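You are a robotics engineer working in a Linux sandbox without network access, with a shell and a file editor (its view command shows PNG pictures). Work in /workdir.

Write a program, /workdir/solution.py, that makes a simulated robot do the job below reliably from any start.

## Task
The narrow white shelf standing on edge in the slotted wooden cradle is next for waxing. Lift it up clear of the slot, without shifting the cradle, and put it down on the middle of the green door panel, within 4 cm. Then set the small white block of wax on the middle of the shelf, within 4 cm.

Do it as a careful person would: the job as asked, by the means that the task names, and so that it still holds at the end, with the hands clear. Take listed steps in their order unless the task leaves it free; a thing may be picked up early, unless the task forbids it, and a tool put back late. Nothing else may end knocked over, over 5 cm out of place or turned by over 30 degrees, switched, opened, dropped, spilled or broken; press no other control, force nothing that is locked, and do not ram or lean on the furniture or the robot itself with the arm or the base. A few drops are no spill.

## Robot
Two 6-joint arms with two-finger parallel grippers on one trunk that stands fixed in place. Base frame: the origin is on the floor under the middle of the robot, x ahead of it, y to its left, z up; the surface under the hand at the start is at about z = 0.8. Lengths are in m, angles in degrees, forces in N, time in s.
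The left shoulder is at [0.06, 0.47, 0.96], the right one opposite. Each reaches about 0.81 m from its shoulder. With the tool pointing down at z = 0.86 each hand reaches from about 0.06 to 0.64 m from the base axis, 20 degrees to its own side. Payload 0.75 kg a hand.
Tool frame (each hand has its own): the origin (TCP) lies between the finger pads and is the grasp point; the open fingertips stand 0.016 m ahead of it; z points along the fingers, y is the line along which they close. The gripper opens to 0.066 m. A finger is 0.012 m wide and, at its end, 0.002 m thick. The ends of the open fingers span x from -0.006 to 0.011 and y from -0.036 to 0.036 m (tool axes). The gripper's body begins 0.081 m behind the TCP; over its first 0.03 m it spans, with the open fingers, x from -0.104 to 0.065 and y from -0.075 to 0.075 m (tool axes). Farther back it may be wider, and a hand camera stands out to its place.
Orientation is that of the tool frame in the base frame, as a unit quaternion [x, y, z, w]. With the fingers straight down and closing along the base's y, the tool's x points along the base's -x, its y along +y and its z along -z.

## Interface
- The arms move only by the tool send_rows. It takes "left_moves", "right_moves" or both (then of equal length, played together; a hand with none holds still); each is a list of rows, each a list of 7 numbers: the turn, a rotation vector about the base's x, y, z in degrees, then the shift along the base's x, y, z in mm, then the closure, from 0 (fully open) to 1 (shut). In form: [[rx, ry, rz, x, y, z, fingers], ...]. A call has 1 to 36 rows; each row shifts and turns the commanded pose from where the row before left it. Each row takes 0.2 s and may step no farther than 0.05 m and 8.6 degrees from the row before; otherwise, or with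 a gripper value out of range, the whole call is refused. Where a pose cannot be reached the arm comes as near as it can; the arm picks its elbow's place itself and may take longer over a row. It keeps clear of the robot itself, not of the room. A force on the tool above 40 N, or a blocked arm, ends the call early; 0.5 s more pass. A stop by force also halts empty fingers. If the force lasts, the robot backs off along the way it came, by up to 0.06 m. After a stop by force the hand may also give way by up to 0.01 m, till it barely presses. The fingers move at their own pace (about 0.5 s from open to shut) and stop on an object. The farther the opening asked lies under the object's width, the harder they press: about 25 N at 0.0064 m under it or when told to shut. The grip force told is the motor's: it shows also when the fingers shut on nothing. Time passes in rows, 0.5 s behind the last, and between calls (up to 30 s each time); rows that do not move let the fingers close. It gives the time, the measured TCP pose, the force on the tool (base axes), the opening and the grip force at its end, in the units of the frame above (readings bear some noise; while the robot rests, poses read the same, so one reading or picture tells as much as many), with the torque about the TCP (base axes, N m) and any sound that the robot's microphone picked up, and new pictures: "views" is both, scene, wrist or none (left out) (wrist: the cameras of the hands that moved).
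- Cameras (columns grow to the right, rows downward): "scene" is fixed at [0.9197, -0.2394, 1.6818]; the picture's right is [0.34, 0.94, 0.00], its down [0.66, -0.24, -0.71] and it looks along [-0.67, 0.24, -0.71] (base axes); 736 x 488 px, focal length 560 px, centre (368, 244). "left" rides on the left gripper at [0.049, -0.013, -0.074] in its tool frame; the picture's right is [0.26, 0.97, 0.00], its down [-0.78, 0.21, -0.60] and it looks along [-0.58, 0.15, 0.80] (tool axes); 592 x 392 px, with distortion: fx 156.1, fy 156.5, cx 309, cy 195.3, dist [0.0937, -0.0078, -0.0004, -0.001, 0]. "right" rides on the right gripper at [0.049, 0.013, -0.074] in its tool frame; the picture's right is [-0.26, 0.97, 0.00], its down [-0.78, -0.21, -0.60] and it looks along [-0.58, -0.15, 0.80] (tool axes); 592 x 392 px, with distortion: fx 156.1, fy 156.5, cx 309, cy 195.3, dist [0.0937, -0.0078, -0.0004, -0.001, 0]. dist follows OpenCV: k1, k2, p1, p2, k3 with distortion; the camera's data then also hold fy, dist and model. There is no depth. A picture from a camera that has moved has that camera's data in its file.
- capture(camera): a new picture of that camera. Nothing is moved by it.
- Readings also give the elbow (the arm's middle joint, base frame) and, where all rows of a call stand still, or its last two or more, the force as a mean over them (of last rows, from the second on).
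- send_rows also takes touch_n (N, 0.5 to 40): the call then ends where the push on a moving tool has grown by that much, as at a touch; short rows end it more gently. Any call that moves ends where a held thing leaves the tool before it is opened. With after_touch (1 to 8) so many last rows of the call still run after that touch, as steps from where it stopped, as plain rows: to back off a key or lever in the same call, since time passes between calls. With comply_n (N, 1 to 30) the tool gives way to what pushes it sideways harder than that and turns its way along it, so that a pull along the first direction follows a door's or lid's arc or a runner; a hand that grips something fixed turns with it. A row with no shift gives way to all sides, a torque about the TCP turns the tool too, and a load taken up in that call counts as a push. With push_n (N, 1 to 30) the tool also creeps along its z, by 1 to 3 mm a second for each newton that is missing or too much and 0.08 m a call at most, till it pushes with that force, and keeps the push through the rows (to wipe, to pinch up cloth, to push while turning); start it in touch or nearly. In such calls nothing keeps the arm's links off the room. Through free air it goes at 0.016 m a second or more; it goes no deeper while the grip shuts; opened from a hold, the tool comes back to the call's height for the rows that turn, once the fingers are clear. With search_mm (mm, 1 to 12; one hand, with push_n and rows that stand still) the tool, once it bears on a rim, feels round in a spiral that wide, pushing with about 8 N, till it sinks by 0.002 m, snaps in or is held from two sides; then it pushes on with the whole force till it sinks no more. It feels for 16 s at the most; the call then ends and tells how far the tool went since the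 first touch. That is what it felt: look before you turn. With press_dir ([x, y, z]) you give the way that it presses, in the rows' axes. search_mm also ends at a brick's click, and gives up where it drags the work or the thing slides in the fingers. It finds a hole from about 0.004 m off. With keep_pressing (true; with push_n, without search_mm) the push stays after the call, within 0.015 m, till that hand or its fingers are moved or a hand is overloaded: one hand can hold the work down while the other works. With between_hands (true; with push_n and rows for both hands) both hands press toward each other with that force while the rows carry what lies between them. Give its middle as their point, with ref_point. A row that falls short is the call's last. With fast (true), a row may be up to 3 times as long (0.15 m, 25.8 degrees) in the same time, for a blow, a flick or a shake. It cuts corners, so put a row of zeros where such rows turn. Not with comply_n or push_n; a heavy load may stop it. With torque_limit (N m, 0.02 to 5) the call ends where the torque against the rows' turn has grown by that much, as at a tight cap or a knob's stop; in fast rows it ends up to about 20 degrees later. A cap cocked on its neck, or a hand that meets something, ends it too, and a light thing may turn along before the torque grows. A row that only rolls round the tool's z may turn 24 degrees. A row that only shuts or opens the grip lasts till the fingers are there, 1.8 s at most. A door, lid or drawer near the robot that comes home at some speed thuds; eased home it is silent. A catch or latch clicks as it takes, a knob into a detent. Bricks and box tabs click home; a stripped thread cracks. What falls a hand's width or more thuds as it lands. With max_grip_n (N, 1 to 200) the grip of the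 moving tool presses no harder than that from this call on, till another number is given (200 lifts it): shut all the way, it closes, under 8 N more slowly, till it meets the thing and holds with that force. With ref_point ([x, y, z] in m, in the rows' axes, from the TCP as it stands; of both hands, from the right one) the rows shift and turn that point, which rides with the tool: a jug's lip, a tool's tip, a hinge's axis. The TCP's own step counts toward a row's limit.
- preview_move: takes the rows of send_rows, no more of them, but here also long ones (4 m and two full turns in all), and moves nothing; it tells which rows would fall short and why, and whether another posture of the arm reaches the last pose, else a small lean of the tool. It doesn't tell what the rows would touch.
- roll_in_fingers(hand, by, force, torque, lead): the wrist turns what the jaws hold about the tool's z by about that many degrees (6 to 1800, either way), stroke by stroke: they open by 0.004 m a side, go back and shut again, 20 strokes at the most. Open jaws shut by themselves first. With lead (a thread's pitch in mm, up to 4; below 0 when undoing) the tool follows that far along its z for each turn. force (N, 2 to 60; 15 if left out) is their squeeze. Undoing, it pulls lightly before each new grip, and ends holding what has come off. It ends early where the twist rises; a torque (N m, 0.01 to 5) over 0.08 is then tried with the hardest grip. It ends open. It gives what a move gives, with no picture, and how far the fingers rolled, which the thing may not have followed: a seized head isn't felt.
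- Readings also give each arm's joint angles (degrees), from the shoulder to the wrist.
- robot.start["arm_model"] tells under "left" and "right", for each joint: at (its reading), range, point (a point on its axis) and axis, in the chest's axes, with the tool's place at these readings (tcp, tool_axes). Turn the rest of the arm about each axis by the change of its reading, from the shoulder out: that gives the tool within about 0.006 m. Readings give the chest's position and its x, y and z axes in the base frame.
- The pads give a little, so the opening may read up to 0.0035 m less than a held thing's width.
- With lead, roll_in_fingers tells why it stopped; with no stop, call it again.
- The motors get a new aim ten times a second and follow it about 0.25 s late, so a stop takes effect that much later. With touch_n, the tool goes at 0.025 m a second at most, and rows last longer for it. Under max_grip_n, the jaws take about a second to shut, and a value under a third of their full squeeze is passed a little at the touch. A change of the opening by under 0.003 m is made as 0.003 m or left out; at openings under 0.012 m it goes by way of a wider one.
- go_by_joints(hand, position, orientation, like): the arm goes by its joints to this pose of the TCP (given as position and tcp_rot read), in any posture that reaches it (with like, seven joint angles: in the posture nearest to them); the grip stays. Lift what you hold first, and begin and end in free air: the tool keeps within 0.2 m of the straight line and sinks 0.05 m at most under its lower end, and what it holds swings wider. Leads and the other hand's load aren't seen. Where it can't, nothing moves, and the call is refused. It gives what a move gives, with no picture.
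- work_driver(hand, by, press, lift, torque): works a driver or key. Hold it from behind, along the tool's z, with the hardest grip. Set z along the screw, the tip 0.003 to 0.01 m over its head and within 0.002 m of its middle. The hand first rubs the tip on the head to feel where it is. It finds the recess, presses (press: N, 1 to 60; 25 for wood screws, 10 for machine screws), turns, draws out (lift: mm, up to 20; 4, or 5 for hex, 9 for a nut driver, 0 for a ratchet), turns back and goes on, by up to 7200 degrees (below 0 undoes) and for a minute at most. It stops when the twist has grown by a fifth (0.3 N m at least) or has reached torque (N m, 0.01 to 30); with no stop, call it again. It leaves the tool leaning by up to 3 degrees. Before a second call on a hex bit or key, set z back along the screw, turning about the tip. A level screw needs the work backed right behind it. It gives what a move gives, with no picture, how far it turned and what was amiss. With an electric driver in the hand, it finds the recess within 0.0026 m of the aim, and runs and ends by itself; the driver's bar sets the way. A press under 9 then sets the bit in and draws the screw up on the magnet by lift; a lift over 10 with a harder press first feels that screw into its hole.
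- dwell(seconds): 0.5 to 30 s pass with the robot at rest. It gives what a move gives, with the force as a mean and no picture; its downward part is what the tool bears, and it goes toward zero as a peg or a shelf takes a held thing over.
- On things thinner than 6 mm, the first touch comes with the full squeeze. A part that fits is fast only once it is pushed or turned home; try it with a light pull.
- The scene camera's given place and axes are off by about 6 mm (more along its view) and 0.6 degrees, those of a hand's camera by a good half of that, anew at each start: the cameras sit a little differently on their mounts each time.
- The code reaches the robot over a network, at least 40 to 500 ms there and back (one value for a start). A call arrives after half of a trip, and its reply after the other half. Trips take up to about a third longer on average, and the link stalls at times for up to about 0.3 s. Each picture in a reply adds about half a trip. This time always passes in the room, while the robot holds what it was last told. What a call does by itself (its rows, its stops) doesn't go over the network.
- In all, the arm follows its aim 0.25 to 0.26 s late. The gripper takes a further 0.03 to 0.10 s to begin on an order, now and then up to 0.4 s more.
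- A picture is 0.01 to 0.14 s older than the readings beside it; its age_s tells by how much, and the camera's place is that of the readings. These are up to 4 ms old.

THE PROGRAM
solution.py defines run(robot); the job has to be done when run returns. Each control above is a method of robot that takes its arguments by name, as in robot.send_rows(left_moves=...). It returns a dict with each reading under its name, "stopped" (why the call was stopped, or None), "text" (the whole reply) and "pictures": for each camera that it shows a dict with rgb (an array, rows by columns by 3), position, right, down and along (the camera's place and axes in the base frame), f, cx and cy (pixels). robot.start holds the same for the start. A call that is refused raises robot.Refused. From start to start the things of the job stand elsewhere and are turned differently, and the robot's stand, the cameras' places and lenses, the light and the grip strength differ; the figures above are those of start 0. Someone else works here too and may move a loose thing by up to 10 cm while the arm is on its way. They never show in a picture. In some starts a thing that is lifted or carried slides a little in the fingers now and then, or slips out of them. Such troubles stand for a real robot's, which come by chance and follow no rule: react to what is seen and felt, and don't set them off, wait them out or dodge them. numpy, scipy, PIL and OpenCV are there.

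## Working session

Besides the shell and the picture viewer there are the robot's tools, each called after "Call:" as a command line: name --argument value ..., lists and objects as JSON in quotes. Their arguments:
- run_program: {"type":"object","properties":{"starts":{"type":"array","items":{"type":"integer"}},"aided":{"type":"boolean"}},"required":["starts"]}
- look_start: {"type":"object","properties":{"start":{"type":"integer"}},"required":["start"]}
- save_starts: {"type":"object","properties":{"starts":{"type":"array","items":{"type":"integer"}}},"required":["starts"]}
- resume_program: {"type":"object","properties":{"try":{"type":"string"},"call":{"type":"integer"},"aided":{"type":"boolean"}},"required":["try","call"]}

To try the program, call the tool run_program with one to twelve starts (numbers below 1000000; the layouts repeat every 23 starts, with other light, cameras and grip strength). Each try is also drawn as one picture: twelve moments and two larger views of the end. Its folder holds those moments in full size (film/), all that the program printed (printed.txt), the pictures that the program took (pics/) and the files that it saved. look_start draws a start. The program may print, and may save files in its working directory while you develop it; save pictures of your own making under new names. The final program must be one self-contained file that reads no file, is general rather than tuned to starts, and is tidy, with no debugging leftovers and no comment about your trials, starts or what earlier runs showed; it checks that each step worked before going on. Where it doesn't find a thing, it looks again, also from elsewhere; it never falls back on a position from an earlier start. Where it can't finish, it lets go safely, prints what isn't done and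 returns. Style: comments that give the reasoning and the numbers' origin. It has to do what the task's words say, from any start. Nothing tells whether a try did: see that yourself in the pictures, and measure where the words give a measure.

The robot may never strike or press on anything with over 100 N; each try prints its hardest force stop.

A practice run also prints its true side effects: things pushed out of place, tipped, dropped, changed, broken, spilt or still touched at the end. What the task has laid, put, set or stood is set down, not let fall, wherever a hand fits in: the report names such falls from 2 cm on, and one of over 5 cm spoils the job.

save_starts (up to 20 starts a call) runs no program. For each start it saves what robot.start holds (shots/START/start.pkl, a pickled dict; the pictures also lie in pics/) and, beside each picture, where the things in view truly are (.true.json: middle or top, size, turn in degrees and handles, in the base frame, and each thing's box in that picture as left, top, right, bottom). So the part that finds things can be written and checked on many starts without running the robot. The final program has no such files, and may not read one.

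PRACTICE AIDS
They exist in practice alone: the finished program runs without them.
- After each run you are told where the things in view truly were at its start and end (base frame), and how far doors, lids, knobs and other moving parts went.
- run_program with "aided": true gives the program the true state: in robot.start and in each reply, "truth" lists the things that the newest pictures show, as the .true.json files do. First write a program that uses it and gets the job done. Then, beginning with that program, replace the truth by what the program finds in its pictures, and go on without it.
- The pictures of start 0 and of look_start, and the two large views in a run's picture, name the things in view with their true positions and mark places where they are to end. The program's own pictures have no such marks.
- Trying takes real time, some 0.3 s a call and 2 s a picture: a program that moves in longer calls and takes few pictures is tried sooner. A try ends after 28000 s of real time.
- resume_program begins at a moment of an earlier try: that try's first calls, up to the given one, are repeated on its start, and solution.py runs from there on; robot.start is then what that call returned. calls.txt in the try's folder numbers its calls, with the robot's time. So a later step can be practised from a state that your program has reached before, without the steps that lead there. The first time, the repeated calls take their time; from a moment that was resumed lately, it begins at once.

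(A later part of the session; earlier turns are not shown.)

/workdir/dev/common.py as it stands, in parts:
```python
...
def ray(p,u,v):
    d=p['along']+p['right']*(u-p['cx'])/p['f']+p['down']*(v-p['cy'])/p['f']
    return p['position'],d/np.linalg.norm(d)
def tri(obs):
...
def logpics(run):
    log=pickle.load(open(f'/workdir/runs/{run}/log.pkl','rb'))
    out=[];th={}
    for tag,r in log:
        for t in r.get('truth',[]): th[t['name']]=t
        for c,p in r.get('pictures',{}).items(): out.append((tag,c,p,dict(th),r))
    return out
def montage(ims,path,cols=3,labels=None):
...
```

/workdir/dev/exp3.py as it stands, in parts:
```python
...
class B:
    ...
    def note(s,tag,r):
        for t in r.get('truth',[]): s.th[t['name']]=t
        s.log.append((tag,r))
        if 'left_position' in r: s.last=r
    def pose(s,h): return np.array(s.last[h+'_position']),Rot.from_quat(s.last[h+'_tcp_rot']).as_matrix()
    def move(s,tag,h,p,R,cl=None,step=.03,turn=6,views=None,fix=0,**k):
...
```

```bash
cd /workdir; ls runs/005_start18 runs/005_start18/film; cat runs/005_start18/my.txt | cut -c1-230; cat runs/005_start18/printed.txt | tail -20
```

```text
runs/005_start18:
calls.txt
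film
film.png
log.pkl
my.txt
out.txt
pics
printed.txt
solution.py

runs/005_start18/film:
00_0s.png
01_5s.png
02_16s.png
03_30s.png
04_35s.png
05_45s.png
06_55s.png
07_64s.png
08_72s.png
09_86s.png
10_94s.png
11_96s.png
    s [('narrow shelf', [0.48, 0.18, 0.878], -90.0, 0), ('edging cradle', [0.48, 0.18, 0.83], -90.0, 0), ('small door', [0.345, -0.17, 0.808], -90.0, 0), ('wax block', [0.372, 0.184, 0.812], -49.0, 0)]
park right t 5.3 err [-2.8 -1.4  5. ] [ 0.7  0.3 -0.9] F [-13.4, 1.7, -6.7] T [-0.15, -0.25, -0.21] w 0.0659 0.0 [-7.1, 3.9, 0.0, 90.5, 37.9, 103.7, -7.7] None
look1 left t 9.6 err [-1.9  2.3  1.9] [-0.3  1.2  0.2] F [-14.9, 2.2, -5.8] T [0.07, -0.38, 0.2] w 0.0659 0.1 [13.2, 0.8, 0.0, 96.3, 25.3, 79.0, -80.4] None
look2 left t 12.5 err [-0.8  2.3  0.1] [-0.   0.6 -0.5] F [-12.8, 7.2, -2.2] T [0.02, 0.4, -0.17] w 0.0659 0.2 [25.6, 9.4, 0.0, 93.1, 24.5, 68.6, -72.0] None
pre left t 14.3 err [-0.2 -0.8 -1.9] [-0.1 -0.4  0. ] F [-17.7, 7.8, -3.9] T [-0.19, -0.21, 0.1] w 0.0659 0.2 [26.2, 23.1, 0.0, 78.2, 23.9, 68.4, -70.8] None
down left t 16.3 err [ 2.6 -1.9  5. ] [-0.1 -0.7 -0. ] F [2.3, -0.7, 5.1] T [0.23, 0.36, -0.2] w 0.0659 0.0 [26.3, 26.1, 0.0, 82.9, 25.3, 61.3, -74.4] None
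down+ left t 17.5 err [-0.1 -1.1 -0.6] [-0.1  0.  -0.2] F [0.9, -0.9, 4.8] T [0.12, -0.02, -0.05] w 0.0659 0.1 [26.2, 26.3, 0.0, 83.6, 25.8, 61.1, -74.9] None
shut left t 19.3 err [-0.3  0.6 -2.2] [0.3 0.3 0. ] F [0.5, -0.1, 5.4] T [0.19, 0.05, -0.08] w 0.0157 33.2 [26.1, 26.5, 0.0, 83.7, 25.7, 61.2, -74.9] None
lift left t 22.3 err [  0.1   0.5 -32.4] [ 1.8  3.6 -0.3] F [1.5, -1.9, -12.7] T [-0.29, -0.33, 0.13] w 0.0157 33.2 [26.0, 25.4, 0.0, 71.2, 22.9, 77.0, -67.4] None
    lift [('narrow shelf', [0.479, 0.181, 0.953], -90.0, 2), ('edging cradle', [0.474, 0.18, 0.83], -90.0, 0), ('small door', [0.345, -0.17, 0.808], -90.0, 0), ('wax block', [0.372, 0.184, 0.812], -49.0, 0)]
dv 0
carry left t 29.5 err [-1.1  3.4 14.7] [ 0.1 -2.2 -1.5] F [-6.1, 31.1, -6.6] T [-0.29, 0.26, -0.27] w 0.0157 32.8 [76.7, 48.5, 0.0, 45.4, -48.8, 51.1, -7.7] None
    carry [('narrow shelf', [0.361, -0.169, 0.96], -92.0, 52), ('edging cradle', [0.474, 0.18, 0.83], -90.0, 0), ('small door', [0.345, -0.17, 0.808], -90.0, 0), ('wax block', [0.372, 0.184, 0.812], -49.0, 0)]
low left t 33.7 err [ 0.5 -0.8  6.7] [-0.7 -0.6  0.5] F [0.1, -3.5, 2.4] T [0.29, 0.27, 0.37] w 0.0157 33.0 [76.7, 53.7, 0.0, 47.1, -52.4, 47.9, 1.1] None
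low+ left t 34.9 err [-0.7 -1.   1.9] [ 0.1 -0.1 -0.1] F [-1.0, -3.1, 1.2] T [0.28, 0.03, 0.33] w 0.0157 33.0 [76.6, 53.9, 0.0, 47.2, -51.5, 47.6, 0.1] None
    low [('narrow shelf', [0.36, -0.171, 0.888], -90.0, 50), ('edging cradle', [0.474, 0.18, 0.83], -90.0, 0), ('small door', [0.345, -0.17, 0.808], -90.0, 0), ('wax block', [0.372, 0.184, 0.812], -49.0, 0)]
touch left t 38.8 err [-0.1 -0.1  0.9] [ 0.4 -0.4 -0.5] F [-0.6, -0.3, 2.7] T [0.49, 0.1, 0.4] w 0.0157 33.0 [76.5, 55.7, 0.0, 49.5, -54.5, 45.0, 3.8] None
open left t 40.6 err [-0.6 -0.1 -1. ] [ 0.1  0.2 -0.1] F [-0.1, -3.0, -1.1] T [0.09, -0.12, 0.03] w 0.033 1.1 [76.5, 55.7, 0.0, 49.6, -54.3, 44.9, 3.7] None
open left t 42.1 err [-0.1  0.8 -1.5] [-0.1 -0.   0.1] F [2.4, -14.5, -0.5] T [0.23, 0.08, 0.32] w 0.0503 0.9 [76.5, 55.7, 0.0, 49.9, -54.7, 44.8, 4.3] None
open left t 44.6 err [-1.4 -0.2 -1.2] [ 0.1  0.5 -0.1] F [-1.8, 8.6, -1.1] T [-0.08, -0.1, -0.15] w 0.0659 0.1 [76.6, 55.7, 0.0, 49.9, -54.2, 44.8, 4.1] None
    open [('narrow shelf', [0.375, -0.173, 0.84], -90.0, 74), ('edging cradle', [0.474, 0.18, 0.83], -90.0, 0), ('small door', [0.345, -0.17, 0.808], -90.0, 0), ('wax block', [0.372, 0.184, 0.812], -49.0, 0)]
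sink left t 48.8 err [ 4.6 -0.6 11. ] [-0.8 -1.   0.2] F [1.3, -3.9, 3.4] T [0.04, 0.09, 0.1] w 0.0659 0.1 [77.7, 56.4, 0.0, 51.7, -58.9, 44.4, 10.4] None
    sink [('narrow shelf', [0.38, -0.172, 0.824], -90.0, 90), ('edging cradle', [0.474, 0.18, 0.83], -90.0, 0), ('small door', [0.345, -0.17, 0.808], -90.0, 0), ('wax block', [0.372, 0.184, 0.812], -49.0, 0)]
out left t 53.4 err [ 3.3  0.4 -8.8] [ 0.6 -0.5  0.2] F [5.1, -18.5, -0.1] T [-0.2, 0.15, -0.33] w 0.0652 0.0 [81.3, 56.4, 0.0, 54.4, -60.1, 46.5, 14.0] None
up left t 55.4 err [ -3.4  -1.1 -27.6] [2.4 0.8 0. ] F [1.6, -0.9, -8.4] T [-0.25, -0.08, -0.24] w 0.0659 0.1 [82.7, 49.8, 0.0, 45.2, -48.1, 57.9, -3.3] None
away left t 59.8 err [ 0.  -4.1 32.3] [ 0.3 -1.3  2.6] F [3.7, -3.6, -3.5] T [-0.16, -0.36, 0.04] w 0.0659 0.1 [35.9, -18.3, 0.0, 99.7, 0.1, 87.8, -6.7] None
    away [('narrow shelf', [0.38, -0.172, 0.824], -90.0, 90), ('edging cradle', [0.474, 0.18, 0.83], -90.0, 0), ('small door', [0.345, -0.17, 0.808], -90.0, 0), ('wax block', [0.372, 0.184, 0.812], -49.0, 0)]
(np.float64(3.0521749809104226), 'left', -49.0, 40, np.float64(-63.50638990748586), np.float64(0.5951972721630042))
wlook left t 64.4 err [-2.6  3.8 11.1] [-1.  -1.2 -0.3] F [1.7, 0.5, 6.9] T [0.17, 0.2, -0.16] w 0.0659 0.0 [38.2, -9.9, 0.0, 133.1, 24.8, 17.4, -32.3] None
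wpre left t 66.4 err [-3.8  2.7 -3.2] [ 0.4  0.3 -0.4] F [-8.0, 8.7, 5.0] T [-0.12, 0.25, -0.28] w 0.0659 0.2 [39.7, 7.4, 0.0, 132.0, 75.8, 6.3, -83.2] None
wdown left t 68.6 err [ 3.8 -2.1  1.1] [-0.2 -0.2  0.5] F [-2.6, 1.3, 6.1] T [0.42, 0.1, 0.05] w 0.0659 0.1 [39.7, 16.6, 0.0, 131.9, 145.9, 10.2, -153.0] None
wdown+ left t 69.8 err [ 0.6  0.3 -2.1] [-0.2  0.   0.4] F [3.2, -3.1, 3.2] T [0.43, 0.15, 0.02] w 0.0659 0.0 [39.7, 16.7, 0.0, 132.7, 147.6, 10.7, -154.8] None
wshut left t 72.0 err [ 0.2  0.7 -0.2] [-0.   0.1 -0.2] F [-0.6, 0.8, 3.2] T [0.2, -0.19, 0.21] w 0.0389 33.0 [39.4, 16.7, 0.0, 132.7, 145.4, 10.8, -152.8] None
wlift left t 74.2 err [ -4.1   2.  -15.5] [1.3 1.9 0.1] F [-0.3, -1.9, -10.7] T [-0.12, -0.27, 0.16] w 0.0389 33.7 [39.8, 3.3, 0.0, 129.2, 30.8, 11.7, -37.2] None
wcarry left t 78.0 err [ 4.1 -0.7  6.7] [-1.1 -0.9  0. ] F [-14.8, 29.3, -1.7] T [-0.18, -0.19, 0.01] w 0.0389 33.5 [63.2, 59.0, 0.0, 33.5, 0.0, 46.1, -0.5] None
    wcarry [('narrow shelf', [0.38, -0.172, 0.824], -90.0, 90), ('edging cradle', [0.474, 0.18, 0.83], -90.0, 0), ('small door', [0.345, -0.17, 0.808], -90.0, 0), ('wax block', [0.383, -0.176, 0.897], -64.0, 2)]
wset left t 82.1 err [ 0.7 -1.1  4.3] [-0.1 -0.2 -0.1] F [0.3, 3.3, 5.1] T [0.47, 0.09, -0.02] w 0.0389 32.7 [63.5, 61.6, 0.0, 36.0, -0.2, 42.2, -0.2] None
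wset+ left t 83.3 err [ 0.2 -0.8  0.4] [-0.2 -0.4 -0.1] F [3.4, -5.4, 5.5] T [0.42, 0.07, -0.01] w 0.0389 33.2 [63.6, 61.6, 0.0, 36.7, -0.2, 41.4, -0.1] None
wopen left t 85.7 err [ 0.   1.3 -3.6] [ 0.5  0.  -0.1] F [-5.1, 10.4, -0.4] T [0.07, 0.19, 0.01] w 0.0659 0.1 [63.6, 61.7, 0.0, 37.2, -0.4, 41.3, -0.1] None
wup left t 87.5 err [  0.9  -3.7 -23.4] [ 1.5  0.6 -0.2] F [12.0, -24.4, -1.6] T [-0.27, -0.27, -0.05] w 0.0659 0.0 [63.6, 44.0, 0.0, 55.2, 0.0, 42.5, -0.2] None
    wup [('narrow shelf', [0.38, -0.172, 0.824], -90.0, 90), ('edging cradle', [0.474, 0.18, 0.83], -90.0, 0), ('small door', [0.345, -0.17, 0.808], -90.0, 0), ('wax block', [0.379, -0.174, 0.844], -64.0, 0)]
away left t 93.9 err [ 0.8 -3.5 27.1] [-1.5 -0.9  0.3] F [8.9, -7.5, 3.8] T [-0.14, -0.36, 0.07] w 0.0659 0.0 [34.1, -18.8, 0.0, 101.2, 2.5, 86.2, -10.5] None
    end [('narrow shelf', [0.38, -0.172, 0.824], -90.0, 90), ('edging cradle', [0.474, 0.18, 0.83], -90.0, 0), ('small door', [0.345, -0.17, 0.808], -90.0, 0), ('wax block', [0.379, -0.174, 0.844], -64.0, 0)]
```

View /workdir/start0/pics/000_scene.png

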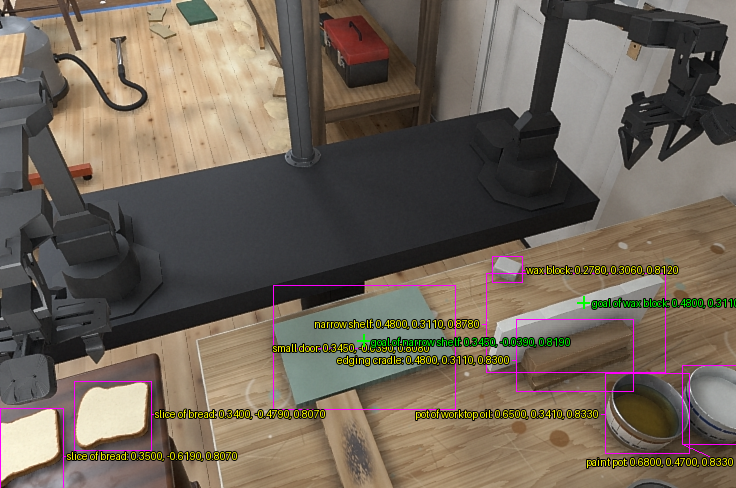

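```bash
cd /workdir/dev; cat > t5.py <<'E'
from t1 import *
L=logpics('005_start'+sys.argv[1])
sel=[(t,c,p) for t,c,p,th,r in L if (c,t.rstrip('+')) in [('left','look1'),('left','pre'),('left','down'),('left','lift'),('right','look1'),('right','low'),('left','low'),('right','away'),('left','wlook'),('left','wpre'),('left','wup'),('right','end')]]
print([(t,c) for t,c,p in sel])
montage([p['rgb'] for t,c,p in sel][:12],'/tmp/a.png',3,[t+' '+c for t,c,p in sel][:12])
E
python3 t5.py 18
```

```text
[('look1', 'left'), ('look1', 'right'), ('pre', 'left'), ('down+', 'left'), ('lift', 'left'), ('low', 'left'), ('low', 'right'), ('away', 'right'), ('wlook', 'left'), ('wpre', 'left'), ('wup', 'left'), ('end', 'right')]
```

View /tmp/a.png

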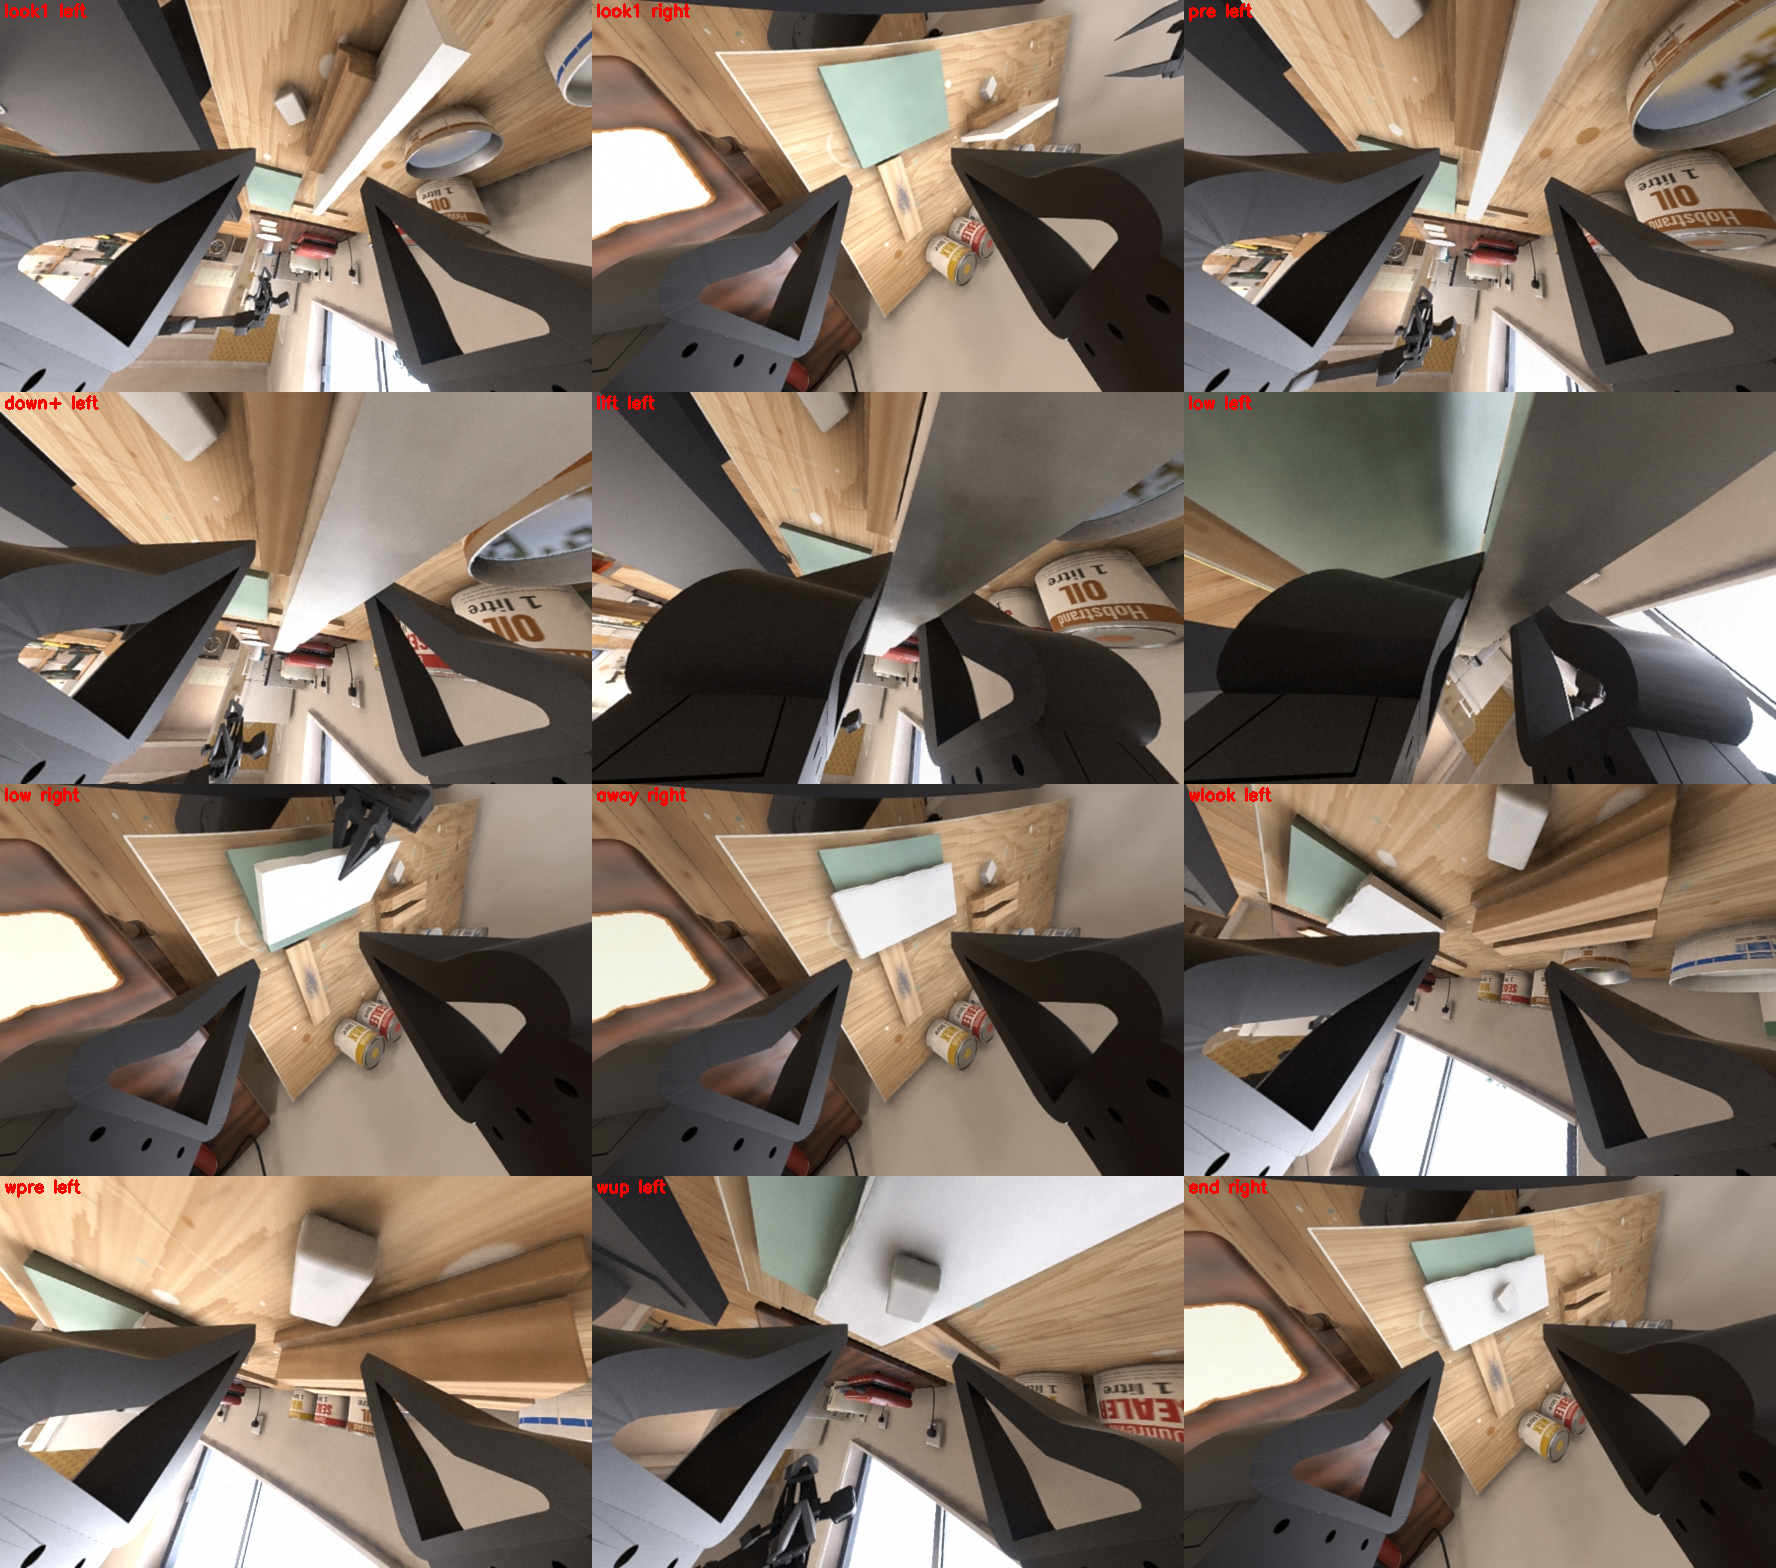

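```bash
cd /workdir/dev; cat > vis.py <<'E'
import cv2
import numpy as np
from scipy.optimize import least_squares
from scipy.spatial.transform import Rotation

UP = np.array([0.0, 0.0, 1.0])
TABLE_Z = 0.8


def turn(vector):
    """Rotation matrix of a rotation vector in degrees."""
    return Rotation.from_rotvec(vector, degrees=True).as_matrix()


def rotvec(matrix):
    return Rotation.from_matrix(matrix).as_rotvec(degrees=True)


def ramp(x, zero, one):
    return np.clip((x - zero) / (one - zero), 0.0, 1.0)


class Box:
    def __init__(self, centre, axes, size, colour=None, band=None):
        self.centre = np.array(centre, float)
        self.axes = axes
        self.size = np.array(size, float)
        self.colour = colour
        self.band = band

    def at(self, centre, axes=None):
        return Box(centre, self.axes if axes is None else axes, self.size, self.colour, self.band)

    def moved(self, step):
        return self.at(self.centre + step[:3] / 1000, turn(step[3:]) @ self.axes)

    def corners(self):
        signs = np.array([[a, b, c] for a in (-.5, .5) for b in (-.5, .5) for c in (-.5, .5)])
        return self.centre + (signs * self.size) @ self.axes.T

    @property
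    def yaw(self):
        return np.degrees(np.arctan2(self.axes[1, 0], self.axes[0, 0]))

    def edge_points(self, spacing):
        """Points along the 12 edges (box axes), their directions, and the normals of the two faces there."""
        points, along, first, second = [], [], [], []
        unit = np.eye(3)
        for k in range(3):
            i, j = (k + 1) % 3, (k + 2) % 3
            n = max(1, round(self.size[k] / spacing))
            for s in (np.arange(n) + 0.5) / n - 0.5:
                for a in (-1, 1):
                    for b in (-1, 1):
                        points.append((s * unit[k] + a * unit[i] / 2 + b * unit[j] / 2) * self.size)
                        along.append(unit[k] * self.size[k] / n)
                        first.append(a * unit[i])
                        second.append(b * unit[j])
        points, along, first, second = (np.array(x) for x in (points, along, first, second))
        outward = first + second
        banded = (outward[:, 2] > 0) & (self.band is not None)
        if self.band is not None:
            points[banded] = points[banded] * [1, self.band[0] / self.size[1], 1] + [0, 0, self.band[1]]
            outward[banded, 2] = 0
        return points, along, first, second, outward, banded

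    def hides(self, eye, points):
        """Which of the points lie behind this box as seen from eye (slab test)."""
        origin = (eye - self.centre) @ self.axes
        ray = (points - eye) @ self.axes + 1e-12
        a, b = (-self.size / 2 - origin) / ray, (self.size / 2 - origin) / ray
        enter, leave = np.minimum(a, b).max(-1), np.maximum(a, b).min(-1)
        return (enter < leave) & (enter < 1) & (leave > 0)


class Drift:
    """How far a camera or hand truly is from where it is read: a shift (mm) and a turn (degrees)."""

    def __init__(self, mm, degrees):
        self.spread = np.repeat([float(mm), float(degrees)], 3)
        self.set(np.zeros(6))

    def set(self, value):
        self.value, self.shift, self.twist = value, value[:3] / 1000, turn(value[3:])


class View:
    def __init__(self, picture, drift, tool=None):
        self.rgb = picture["rgb"]
        self.drift = drift
        self.told_eye = np.array(picture["position"], float)
        self.told_axes = np.column_stack([picture[k] for k in ("right", "down", "along")])
        self.pivot, self.fingers = self.told_eye, []
        if tool is not None:
            self.pivot, axes = tool
            self.fingers = [Box((self.pivot + axes @ [-0.044, side, -0.042] - self.told_eye) @ self.told_axes,
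                                self.told_axes.T @ axes, [0.112, 0.12, 0.12]) for side in (-0.09, 0.09)]
        self.focal = np.array([picture["f"], picture.get("fy", picture["f"])])
        self.middle = np.array([picture["cx"], picture["cy"]]) - 0.5
        self.dist = picture.get("dist", np.zeros(5))
        rgb = self.rgb.astype(np.float32)
        self.sharp = cv2.GaussianBlur(rgb, (0, 0), 0.6)
        log = np.log(cv2.GaussianBlur(rgb, (0, 0), 0.9) + 8)
        self.tint = tint = np.dstack([log.mean(2), log[..., 0] - log[..., 2], log[..., 1] - (log[..., 0] + log[..., 2]) / 2])
        self.wood = self.wood_tint(tint)
        light, warm, green = np.moveaxis(tint - self.wood, 2, 0)
        self.lit = ramp(light, -1.0, -0.6)
        cool = ramp(warm, -0.05, -0.35)
        greenish = ramp(green - 0.09 * warm, 0.02, 0.06)
        self.maps = {"white": cool * (1 - greenish) * ramp(light, -0.7, -0.3),
                     "green": ramp(warm, -0.15, -0.4) * greenish * ramp(light, -1.3, -0.9)}

    def wood_tint(self, tint):
        x, y = np.mgrid[0.22:0.7:0.01, -0.4:0.6:0.01]
        pixels, inside = self.project(np.stack([x, y, np.full_like(x, TABLE_Z)], -1))
        tint = self.sample(tint, pixels)[inside]
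        tint = tint[tint[:, 0] > np.percentile(tint[:, 0], 90) - 0.7]
        return np.median(tint[tint[:, 1] > np.percentile(tint[:, 1], 80) - 0.15], 0)

    @property
    def eye(self):
        return self.pivot + self.drift.shift + self.drift.twist @ (self.told_eye - self.pivot)

    def local(self, points):
        return (points - self.eye) @ (self.drift.twist @ self.told_axes)

    def pixels(self, points):
        local = self.local(points)
        flat = local[..., :2] / np.maximum(local[..., 2:], 1e-3)
        r2 = np.minimum((flat ** 2).sum(-1, keepdims=True), 6.0)
        k1, k2, p1, p2, _ = self.dist
        x, y = flat[..., :1], flat[..., 1:]
        bent = flat * (1 + k1 * r2 + k2 * r2 ** 2) + 2 * (p1 * y + p2 * x) * flat + r2 * np.array([p2, p1])
        return bent * self.focal + self.middle

    def project(self, points):
        """The points' pixels, and which of them are in the picture and not behind the fingers."""
        local, pixels = self.local(points), self.pixels(points)
        inside = (local[..., 2] > 0.01) & (pixels > 3).all(-1) & (pixels < np.array(self.rgb.shape[1::-1]) - 4).all(-1)
        for finger in self.fingers:
            inside &= ~finger.hides(np.zeros(3), local)
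        return pixels, inside

    @staticmethod
    def sample(image, pixels):
        flat = pixels.reshape(-1, 2).astype(np.float32)
        count = len(flat)
        flat = np.resize(flat, (count // 1024 + 1, 1024, 2))   # remap takes at most 32767 a side
        values = cv2.remap(image.astype(np.float32, copy=False), flat, None, cv2.INTER_LINEAR, borderMode=cv2.BORDER_REPLICATE)
        return values.reshape(-1, *image.shape[2:])[:count].reshape(*pixels.shape[:-1], *image.shape[2:])

    def outline(self, centres, axes, shape, hidden_by=()):
        """For boxes at these poses: pixels of the edge points, outward normals, lengths (0 where unseen), rim flags."""
        points, along, first, second, outward = [x @ np.swapaxes(axes, -1, -2) for x in shape[:5]]
        points = points + centres[..., None, :]
        sight = self.eye - points
        faces = (first * sight).sum(-1) > 0, (second * sight).sum(-1) > 0
        pixels, inside = self.project(points)
        tangent = (self.pixels(points + 0.1 * along) - pixels) * 10
        length = np.linalg.norm(tangent, axis=-1) + 1e-9
        normal = np.stack([tangent[..., 1], -tangent[..., 0]], -1) / length[..., None]
        outward = self.pixels(points + 1e-3 * outward) - pixels
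        normal *= np.where((normal * outward).sum(-1) < 0, -1, 1)[..., None]
        seen = inside & (faces[0] | faces[1])
        for other in hidden_by:
            seen &= ~other.hides(self.eye, points)
        return pixels, normal, length * seen, (faces[0] != faces[1]) | shape[5]


def outline_scores(view, box, centres, axes, gap, hidden_by=()):
    """How well each pose's outline parts the box's colour (inside) from other colours (outside): about 0 to 1."""
    shape = box.edge_points(max(box.size.max() / 8, 0.015))
    colour = cv2.GaussianBlur(view.maps[box.colour].astype(np.float32), (0, 0), gap / 2.5)
    scores = []
    for i in range(0, len(centres), 2000):
        pixels, normal, length, rim = view.outline(centres[i:i + 2000], axes[i:i + 2000], shape, hidden_by)
        step = view.sample(colour, pixels - gap * normal) - view.sample(colour, pixels + gap * normal)
        weight = np.minimum(length, 25) * rim
        scores.append((weight * step).sum(1) / (weight.sum(1) + 40))
    return np.concatenate(scores)


def search(view, box, low, high, step, yaws, hidden_by=(), keep=4):
    """The best distinct level poses of the box within an x-y window."""
    x, y = np.mgrid[low[0]:high[0]:step, low[1]:high[1]:step]
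    centres = np.column_stack([x.ravel(), y.ravel(), np.full(x.size, box.centre[2])])
    pixels, inside = view.project(centres + UP * box.size[2] / 2)
    near = cv2.dilate(view.maps[box.colour].astype(np.float32), np.ones((5, 5)))
    centres = centres[inside & (view.sample(near, pixels) > 0.4)]
    if not len(centres):
        return []
    gap = np.clip(0.6 * step * view.focal[0] / np.median(np.linalg.norm(centres - view.eye, axis=1)), 2.5, 12)
    axes = np.tile(turn(np.outer(yaws, UP)) @ box.axes, (len(centres), 1, 1))
    centres = np.repeat(centres, len(yaws), 0)
    scores = outline_scores(view, box, centres, axes, gap, hidden_by)
    found = []
    while len(found) < keep and scores.max() > 0.1:
        best = scores.argmax()
        found.append(box.at(centres[best], axes[best]))
        scores[np.linalg.norm(centres - centres[best], axis=1) < 0.03] = 0
    return found


def match_edges(view, box, reach, hidden_by=()):
    """Looks up to reach pixels to either side of the box's edges for the true ones."""
    shape = box.edge_points(0.005)
    pixels, normal, length, rim = view.outline(box.centre, box.axes, shape, hidden_by)
    use = (length > 0) & (rim | (reach <= 3))
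    if not use.any():
        return np.zeros((0, 3)), np.zeros((0, 2)), np.zeros((0, 2)), np.zeros(0), np.zeros(0), 0.0
    points, pixels, normal, length, rim = shape[0][use], pixels[use], normal[use], length[use], rim[use]
    # One millimetre of the thing, in pixels: near things show their roughness.
    rough = 0.001 * view.focal[0] / view.local(box.centre + points @ box.axes.T)[:, 2]
    offsets = np.arange(-reach, reach + 0.1, 0.5)
    line = pixels[:, None] + offsets[:, None] * normal[:, None]
    across = normal[:, None]
    colour = view.maps[box.colour]
    step = view.sample(colour, line - 2 * across) - view.sample(colour, line + 2 * across)
    contrast = np.linalg.norm(view.sample(view.sharp, line - 0.7 * across) - view.sample(view.sharp, line + 0.7 * across), axis=-1)
    if reach > 3:
        strength = step * (view.sample(view.lit, line + 3 * across) > 0.3) * (1 - 0.4 * (offsets / reach) ** 2)
        least = 0.15
    else:
        strength = contrast * np.where((rim & ~shape[5][use])[:, None], ramp(step, 0.03, 0.15), view.sample(colour, line - 2 * across) > 0.3)
        least = 8.0
    best = np.clip(strength.argmax(1), 1, len(offsets) - 2)
    before, peak, after = (strength[np.arange(len(best)), best + k] for k in (-1, 0, 1))
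    good = (peak > least) & (peak >= np.maximum(before, after))
    offset = offsets[best] + 0.25 * (after - before) / np.maximum(2 * peak - before - after, 1e-6)
    weight = np.minimum(length, 8) / 8
    support = (weight * rim * good).sum() / ((weight * rim).sum() + 3)
    scale = np.hypot(max(0.6, reach / 4), rough)
    return points[good], (pixels + offset[:, None] * normal)[good], normal[good], np.sqrt(weight[good]), scale[good], support


def fit(views, boxes, spreads, reaches, hidden_by=()):
    """Moves the boxes (by about their spreads; mm, degrees) and the views' drifts till the edges agree."""
    drifts = list(dict.fromkeys(view.drift for view in views))
    spread = np.concatenate([d.spread for d in drifts] + list(spreads)).astype(float)
    state = np.concatenate([d.value for d in drifts] + [np.zeros(6)] * len(boxes))
    free = spread > 0

    def apply(values):
        state[free] = values
        parts = state.reshape(-1, 6).copy()
        for drift, part in zip(drifts, parts):
            drift.set(part)
        return [box.moved(part) for box, part in zip(boxes, parts[len(drifts):])]

    def residuals(values):
        moved = apply(values)
        out = [values / spread[free]]
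        for view, k, (points, pixels, normal, weight, scale, _) in matches:
            miss = ((view.pixels(moved[k].centre + points @ moved[k].axes.T) - pixels) * normal).sum(1) / scale
            out.append(weight * np.sign(miss) * np.sqrt(np.log1p(miss ** 2)) * 1.5)
        return np.concatenate(out)

    now = boxes
    for reach in reaches:
        matches = [(view, k, match_edges(view, box, reach, [*hidden_by, *now[:k], *now[k + 1:]]))
                   for view in views for k, box in enumerate(now)]
        now = apply(least_squares(residuals, state[free], x_scale=np.minimum(spread[free], 5), max_nfev=8).x)
    return now, np.array([match[-1] for _, _, match in matches]).reshape(len(views), -1)
E
cat > t1.py <<'E'
from common import *; from vis import *; import time,sys
np.set_printoptions(suppress=True,precision=1,linewidth=200,floatmode='fixed',sign=' ')
COL={'narrow shelf':'white','small door':'green','wax block':'white'}
def tbox(t,band=(.021,.002)):
    size=np.array(t['size']);c=np.array(t['centre'])
    return Box(c,turn([0,0,t['yaw']]),size,COL.get(t['name']),band if t['name']=='narrow shelf' else None)
def cradle(sh): return Box([*sh.centre[:2],.83],sh.axes,[.2,.08,.06],None)
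def tool(r,c): return np.array(r[c+'_position']),Rotation.from_quat(r[c+'_tcp_rot']).as_matrix()
def wview(p,r,c,d): return View(p,d,None if c=='scene' else tool(r,c))
def draw(v,boxes,k=1,hid=()):
    im=cv2.resize(v.rgb,None,fx=k,fy=k,interpolation=cv2.INTER_CUBIC)
    for b in boxes:
        px,n,l,rim=v.outline(b.centre,b.axes,b.edge_points(.005),hid)
        for p in px[l>0]: cv2.circle(im,tuple(((p+.5)*k-.5).round().astype(int).tolist()),1 if k>1 else 0,(255,0,0),-1)
    return im
E
cat > t6.py <<'E'
from t1 import *
ims=[];lb=[]
rng=np.random.default_rng(0)
for st in (0,2,3,6,12,13,18,19):
    L=logpics(f'005_start{st}')
    for rep in range(2):
      d=Drift(4,3.5); views=[]; t0=time.time()
      for t,c,p,th,r in L:
        if c!='left' or t.rstrip('+') not in('look1','pre','down'): continue
        T=tbox(th['narrow shelf']); v=wview(p,r,c,d); views.append(v)
        if t=='look1':
            g=T.moved(np.r_[rng.normal(0,12),rng.normal(0,25),0,0,0,rng.normal(0,2)])
            b=search(v,g,g.centre-.1,g.centre+.1,.007,np.arange(-12,12.1,2),[cradle(g)],keep=1)[0]
            s=f'search {(b.centre-T.centre)[:2]*1000}'
            (b,),sup=fit(views,[b],[[30,30,0,0,0,10]],(10,7,5,3,2.5),[cradle(b)])
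        else:
            s=''
            (b,),sup=fit(views,[b],[[30,30,0,0,0,10]],(12,7,5,3,2.5),[cradle(b)])
        rel=(b.centre-d.shift-T.centre)*1000
        print(st,t.ljust(5),'rel',rel,'relyaw %5.1f'%(d.value[5]-(b.yaw-T.yaw)),'drift',d.value,'sup',(sup.ravel()*100).round(),s,'%.1fs'%(time.time()-t0))
      if rep==0 and st in(2,12,18,19): ims+=[draw(v,[b],2,[cradle(b)])[:560,380:1000] for v in views]
montage(ims,'/tmp/a.png',3)
E
python3 t6.py
```

```text
0 look1 rel [-6.8 -7.5 -3.9] relyaw   1.9 drift [-0.0  0.0  3.9 -0.5 -0.6  0.1] sup [ 96.0] search [-7.5 -5.3] 0.2s
0 pre   rel [-4.8 -5.2 -2.1] relyaw   1.8 drift [-0.0 -0.0  2.1 -0.5 -0.3  1.8] sup [ 95.0  91.0]  0.4s
0 down+ rel [-4.2 -5.9 -3.9] relyaw   2.0 drift [-0.0  0.0  3.9 -0.5 -0.5  1.6] sup [ 95.0  83.0  89.0]  0.5s
0 look1 rel [-6.4 23.5 -2.5] relyaw   2.9 drift [-0.0  1.0  2.5  1.4 -0.9  1.0] sup [ 77.0] search [-7.7 82.6] 0.2s
0 pre   rel [-5.1  4.3 -1.2] relyaw   1.9 drift [-0.0  0.4  1.2 -0.6 -0.1  2.2] sup [ 79.0  90.0]  0.3s
0 down+ rel [-4.2  1.6 -3.9] relyaw   2.1 drift [-0.0  0.1  3.9 -0.3 -0.4  1.8] sup [ 82.0  84.0  92.0]  0.5s
2 look1 rel [-4.3 45.5 -3.7] relyaw   0.3 drift [-0.2  0.3  3.7 -2.0 -2.3 -0.0] sup [ 85.0] search [-14.4  63.7] 0.2s
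2 pre   rel [-3.8 12.0 -7.2] relyaw  -0.5 drift [-0.0  0.6  7.2 -3.4 -1.1  0.2] sup [ 84.0  95.0]  0.3s
2 down+ rel [-4.6  9.9 -8.2] relyaw  -0.4 drift [ 0.0  0.0  8.2 -3.4 -0.3  0.7] sup [ 82.0  94.0  74.0]  0.5s
2 look1 rel [-4.1 44.0 -3.9] relyaw   0.2 drift [-0.1  0.3  3.9 -2.1 -2.3  0.2] sup [ 85.0] search [-10.2  59.4] 0.2s
2 pre   rel [-3.8 12.0 -7.2] relyaw  -0.5 drift [-0.0  0.6  7.2 -3.4 -1.1  0.2] sup [ 82.0  95.0]  0.3s
2 down+ rel [-4.6  9.7 -8.2] relyaw  -0.4 drift [ 0.0  0.0  8.2 -3.4 -0.3  0.7] sup [ 81.0  94.0  74.0]  0.5s
3 look1 rel [ 6.4 23.0 -7.0] relyaw  -4.3 drift [ 0.1  1.1  7.0  1.6  5.5  1.5] sup [ 65.0] search [ 12.1  83.5] 0.2s
3 pre   rel [ 3.7 -7.4  4.7] relyaw  -3.8 drift [ 0.0  0.6 -4.7  2.6 -0.3 -4.1] sup [ 93.0  95.0]  0.3s
3 down+ rel [ 3.8 -7.7  4.8] relyaw  -4.0 drift [-0.0  0.0 -4.8  2.5 -0.3 -4.2] sup [ 93.0  94.0  90.0]  0.4s
3 look1 rel [ 5.1 39.0 -7.1] relyaw  -4.5 drift [ 0.1  0.8  7.1  1.1  5.1  0.9] sup [ 66.0] search [ 10.2  82.4] 0.2s
3 pre   rel [ 3.8 -7.5  4.8] relyaw  -3.8 drift [ 0.0  0.8 -4.8  2.7 -0.5 -4.3] sup [ 90.0  95.0]  0.3s
3 down+ rel [ 3.8 -7.7  4.8] relyaw  -4.0 drift [-0.0  0.0 -4.8  2.5 -0.3 -4.2] sup [ 93.0  94.0  90.0]  0.4s
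6 look1 rel [ 3.3 -2.5  1.4] relyaw  -0.9 drift [ 0.1 -0.1 -1.4  1.5  1.1  0.1] sup [ 73.0] search [  9.9 -10.9] 0.2s
6 pre   rel [ 1.3  0.2  5.7] relyaw  -1.1 drift [ 0.0 -0.0 -5.7  1.7  1.8  1.0] sup [ 70.0  90.0]  0.3s
6 down+ rel [ 2.0 -2.5  2.5] relyaw  -1.2 drift [-0.0  0.0 -2.5  1.6  1.3 -0.2] sup [ 75.0  78.0  85.0]  0.5s
6 look1 rel [ 2.9 -2.5  1.5] relyaw  -0.9 drift [ 0.1 -0.0 -1.5  1.6  1.2  0.1] sup [ 75.0] search [ 7.4 -4.6] 0.2s
6 pre   rel [ 1.3  0.2  5.7] relyaw  -1.1 drift [ 0.0 -0.0 -5.7  1.7  1.8  1.0] sup [ 70.0  90.0]  0.3s
6 down+ rel [ 2.0 -2.4  2.5] relyaw  -1.2 drift [-0.0  0.0 -2.5  1.6  1.4 -0.1] sup [ 75.0  80.0  85.0]  0.5s
12 look1 rel [ 3.0 32.7 -5.5] relyaw  -2.2 drift [ 0.2  0.9  5.5  2.1  7.0  1.1] sup [ 61.0] search [ 15.8  84.4] 0.1s
12 pre   rel [ 3.1  5.8  5.3] relyaw  -1.0 drift [ 0.0  0.5 -5.3  3.8  1.9 -1.7] sup [ 67.0  95.0]  0.3s
12 down+ rel [ 3.1 -0.5  5.6] relyaw  -1.5 drift [ 0.0  0.1 -5.6  3.3  2.3 -1.6] sup [ 89.0  95.0  69.0]  0.4s
12 look1 rel [ 3.7 28.6 -5.5] relyaw  -2.3 drift [ 0.2  1.0  5.5  1.7  6.9  1.1] sup [ 62.0] search [ 14.9  84.6] 0.2s
12 pre   rel [ 3.1  5.9  5.4] relyaw  -1.0 drift [ 0.0  0.4 -5.4  3.8  2.0 -1.7] sup [ 67.0  95.0]  0.3s
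12 down+ rel [ 3.1 -0.5  5.6] relyaw  -1.5 drift [ 0.0  0.1 -5.6  3.3  2.3 -1.6] sup [ 89.0  95.0  69.0]  0.4s
13 look1 rel [-1.8 13.3  4.6] relyaw   0.5 drift [ 0.0  0.3 -4.6  3.3 -1.6  0.5] sup [ 71.0] search [-0.1 27.8] 0.2s
13 pre   rel [-1.3 -3.0  7.3] relyaw  -0.4 drift [-0.0  0.3 -7.3  1.5 -1.2  0.9] sup [ 75.0  92.0]  0.3s
13 down+ rel [ 0.1 -6.0  3.9] relyaw  -0.2 drift [-0.0  0.1 -3.9  2.1 -1.6  0.6] sup [ 87.0  77.0  80.0]  0.5s
13 look1 rel [-8.2  8.4 -6.3] relyaw   0.6 drift [ 0.1  1.3  6.3  3.7  4.1  1.2] sup [ 71.0] search [-2.5 80.4] 0.2s
13 pre   rel [-1.5 -2.8  7.6] relyaw  -0.5 drift [-0.1  0.2 -7.6  1.4 -1.2  0.9] sup [ 75.0  94.0]  0.3s
13 down+ rel [ 0.1 -6.1  3.8] relyaw  -0.2 drift [-0.0  0.1 -3.8  2.1 -1.6  0.5] sup [ 86.0  77.0  76.0]  0.5s
18 look1 rel [-1.8 25.5  6.0] relyaw   1.2 drift [ 0.1 -0.0 -6.0  1.1  0.1  0.2] sup [ 82.0] search [  4.2  22.8] 0.2s
18 pre   rel [ 1.0  5.0  6.1] relyaw   0.4 drift [-0.0  0.4 -6.1 -0.2  0.2  1.1] sup [ 81.0  91.0]  0.3s
18 down+ rel [ 0.8  7.1  5.6] relyaw   0.5 drift [ 0.0 -0.0 -5.6  0.0  0.4  1.3] sup [ 85.0  93.0  87.0]  0.4s
18 look1 rel [-2.1 26.1  6.2] relyaw   1.2 drift [ 0.1 -0.1 -6.2  1.2  0.1  0.1] sup [ 82.0] search [  1.9  22.5] 0.2s
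18 pre   rel [ 1.0  5.0  6.1] relyaw   0.4 drift [-0.1  0.4 -6.1 -0.2  0.2  1.1] sup [ 80.0  90.0]  0.3s
18 down+ rel [ 0.8  7.1  5.6] relyaw   0.5 drift [ 0.0 -0.0 -5.6  0.0  0.4  1.3] sup [ 85.0  93.0  87.0]  0.4s
19 look1 rel [-1.6 -2.5 -2.0] relyaw  -0.9 drift [-0.1 -0.0  2.0  0.6 -2.6  0.0] sup [ 93.0] search [-6.8 -3.5] 0.2s
19 pre   rel [-1.8 -2.9 -2.6] relyaw  -0.8 drift [ 0.0  0.0  2.6  0.6 -2.6 -0.3] sup [ 92.0  94.0]  0.3s
19 down+ rel [-2.1 -2.5 -2.7] relyaw  -0.8 drift [ 0.0 -0.0  2.7  0.7 -2.4 -0.0] sup [ 93.0  94.0  78.0]  0.5s
19 look1 rel [ -1.6 -14.8  -1.3] relyaw  -1.3 drift [-0.1 -0.4  1.3 -0.4 -2.6 -0.4] sup [ 83.0] search [ -5.8 -35.5] 0.2s
19 pre   rel [ -1.7 -13.9  -2.6] relyaw  -1.0 drift [ 0.0 -0.0  2.6  0.1 -2.8 -0.6] sup [ 84.0  91.0]  0.3s
19 down+ rel [ -2.0 -13.2  -2.6] relyaw  -0.9 drift [ 0.0 -0.0  2.6  0.2 -2.4 -0.3] sup [ 85.0  91.0  82.0]  0.5s
```

```bash
cd /workdir/dev; python3 - <<'E'
s=open('vis.py').read()
a=s.index('def outline_scores'); b=s.index('def search')
s=s[:a]+'''def outline_scores(view, box, centres, axes, gap, hidden_by=()):
    """For each pose: the pixels of outline with the box's colour inside and another outside, and all its pixels in view."""
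    shape = box.edge_points(max(box.size.max() / 16, 0.012))
    colour = cv2.GaussianBlur(view.maps[box.colour].astype(np.float32), (0, 0), gap / 2.5)
    scores = []
    for i in range(0, len(centres), 2000):
        pixels, normal, length, rim = view.outline(centres[i:i + 2000], axes[i:i + 2000], shape, hidden_by)
        step = view.sample(colour, pixels - gap * normal) - view.sample(colour, pixels + gap * normal)
        scores.append([(length * rim * step).sum(1), (length * rim).sum(1)])
    return np.concatenate(scores, axis=1)


'''+s[b:]
s=s.replace("scores = outline_scores(view, box, centres, axes, gap, hidden_by)\n","scores = outline_scores(view, box, centres, axes, gap, hidden_by)[0]\n").replace("scores.max() > 0.1:","scores.max() > 10:")
open('vis.py','w').write(s)
E
python3 t6.py | grep -v pre
```

```text
0 look1 rel [-6.8 -7.5 -3.9] relyaw   1.9 drift [-0.0  0.0  3.9 -0.5 -0.6  0.1] sup [ 96.0] search [-7.5 -5.3] 0.3s
0 down+ rel [-4.2 -5.9 -3.9] relyaw   2.0 drift [-0.0  0.0  3.9 -0.5 -0.5  1.6] sup [ 95.0  83.0  89.0]  0.6s
0 look1 rel [-7.0 -7.6 -3.9] relyaw   1.9 drift [-0.0 -0.0  3.9 -0.5 -0.6  0.0] sup [ 96.0] search [-7.7 -8.4] 0.3s
0 down+ rel [-4.2 -5.9 -3.9] relyaw   2.0 drift [-0.0  0.0  3.9 -0.5 -0.5  1.6] sup [ 95.0  83.0  89.0]  0.6s
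2 look1 rel [-4.4 42.8 -3.8] relyaw   0.2 drift [-0.2  0.2  3.8 -2.2 -2.3 -0.1] sup [ 85.0] search [-14.4  56.7] 0.3s
2 down+ rel [-4.6 10.0 -8.2] relyaw  -0.4 drift [ 0.0  0.0  8.2 -3.4 -0.3  0.7] sup [ 82.0  94.0  73.0]  0.6s
2 look1 rel [-4.1 44.0 -3.9] relyaw   0.2 drift [-0.1  0.3  3.9 -2.1 -2.3  0.2] sup [ 85.0] search [-10.2  59.4] 0.2s
2 down+ rel [-4.6  9.7 -8.2] relyaw  -0.4 drift [ 0.0  0.0  8.2 -3.4 -0.3  0.7] sup [ 81.0  94.0  74.0]  0.5s
3 look1 rel [ 11.7  17.0   4.3] relyaw  -3.3 drift [ 0.0  0.7 -4.3  3.7  0.1  0.9] sup [ 66.0] search [ 12.1  55.5] 0.3s
3 down+ rel [ 3.9 -7.7  4.8] relyaw  -4.0 drift [-0.0  0.0 -4.8  2.5 -0.3 -4.2] sup [ 93.0  94.0  90.0]  0.5s
3 look1 rel [ 5.3 23.4 -7.3] relyaw  -4.0 drift [ 0.1  0.9  7.3  2.1  5.6  1.1] sup [ 64.0] search [ 10.2  75.4] 0.2s
3 down+ rel [ 3.8 -7.7  4.8] relyaw  -4.0 drift [-0.0  0.0 -4.8  2.5 -0.3 -4.2] sup [ 93.0  94.0  90.0]  0.5s
6 look1 rel [ 3.6 -2.4  1.3] relyaw  -0.8 drift [ 0.1 -0.0 -1.3  1.5  1.1  0.2] sup [ 74.0] search [ 9.9 -3.9] 0.3s
6 down+ rel [ 2.0 -2.4  2.5] relyaw  -1.2 drift [-0.0  0.0 -2.5  1.6  1.4 -0.2] sup [ 75.0  80.0  85.0]  0.6s
6 look1 rel [ 2.9 -2.5  1.5] relyaw  -0.9 drift [ 0.1 -0.0 -1.5  1.6  1.2  0.1] sup [ 75.0] search [ 7.4 -4.6] 0.3s
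6 down+ rel [ 2.0 -2.4  2.5] relyaw  -1.2 drift [-0.0  0.0 -2.5  1.6  1.4 -0.1] sup [ 75.0  80.0  85.0]  0.6s
12 look1 rel [ 4.5 24.1 -5.9] relyaw  -2.3 drift [ 0.2  0.9  5.9  1.7  6.8  1.1] sup [ 62.0] search [ 15.8  77.4] 0.2s
12 down+ rel [ 3.1 -0.7  5.5] relyaw  -1.5 drift [ 0.0  0.1 -5.5  3.2  2.3 -1.7] sup [ 89.0  95.0  72.0]  0.5s
12 look1 rel [ 4.2 23.7 -5.8] relyaw  -2.3 drift [ 0.2  0.9  5.8  1.7  6.9  1.1] sup [ 61.0] search [ 14.9  77.6] 0.3s
12 down+ rel [ 3.1 -0.5  5.6] relyaw  -1.5 drift [ 0.0  0.1 -5.6  3.3  2.3 -1.6] sup [ 89.0  95.0  69.0]  0.5s
13 look1 rel [-1.4 -6.2  4.3] relyaw  -0.1 drift [ 0.0 -0.1 -4.3  2.2 -1.6  0.1] sup [ 85.0] search [ -0.1 -14.2] 0.4s
13 down+ rel [ 0.1 -6.1  3.8] relyaw  -0.2 drift [-0.0  0.0 -3.8  2.1 -1.6  0.5] sup [ 86.0  80.0  80.0]  0.6s
13 look1 rel [-1.6 -6.4  4.2] relyaw  -0.1 drift [-0.0 -0.1 -4.2  2.2 -1.6 -0.0] sup [ 85.0] search [ -2.5 -10.6] 0.4s
13 down+ rel [ 0.1 -6.1  3.9] relyaw  -0.2 drift [-0.0  0.0 -3.9  2.1 -1.6  0.6] sup [ 87.0  79.0  80.0]  0.6s
18 look1 rel [ 0.1 -2.9  5.6] relyaw   0.3 drift [ 0.1  0.1 -5.6 -0.6  0.1  0.2] sup [ 85.0] search [ 4.2  1.8] 0.3s
18 down+ rel [ 1.0 -1.3  5.4] relyaw   0.4 drift [ 0.0 -0.0 -5.4 -0.4  0.4  1.1] sup [ 84.0  93.0  87.0]  0.5s
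18 look1 rel [-0.4  5.5  5.2] relyaw   0.5 drift [ 0.0  0.1 -5.2  0.1  0.0  0.1] sup [ 85.0] search [ 1.9  8.5] 0.3s
18 down+ rel [ 0.8  7.2  5.6] relyaw   0.5 drift [ 0.0 -0.0 -5.6  0.1  0.4  1.3] sup [ 84.0  93.0  87.0]  0.5s
19 look1 rel [-1.6 -2.5 -2.0] relyaw  -0.9 drift [-0.1 -0.0  2.0  0.6 -2.6  0.0] sup [ 93.0] search [-6.8 -3.5] 0.3s
19 down+ rel [-2.1 -2.5 -2.7] relyaw  -0.8 drift [ 0.0 -0.0  2.7  0.7 -2.4 -0.0] sup [ 93.0  94.0  78.0]  0.6s
19 look1 rel [-3.1  5.1 -1.6] relyaw  -0.7 drift [-0.2  0.0  1.6  0.9 -2.5 -0.3] sup [ 81.0] search [-12.8   6.5] 0.3s
19 down+ rel [-2.3  5.1 -2.6] relyaw  -0.7 drift [ 0.0  0.0  2.6  0.7 -2.3  0.1] sup [ 80.0  94.0  86.0]  0.6s
```

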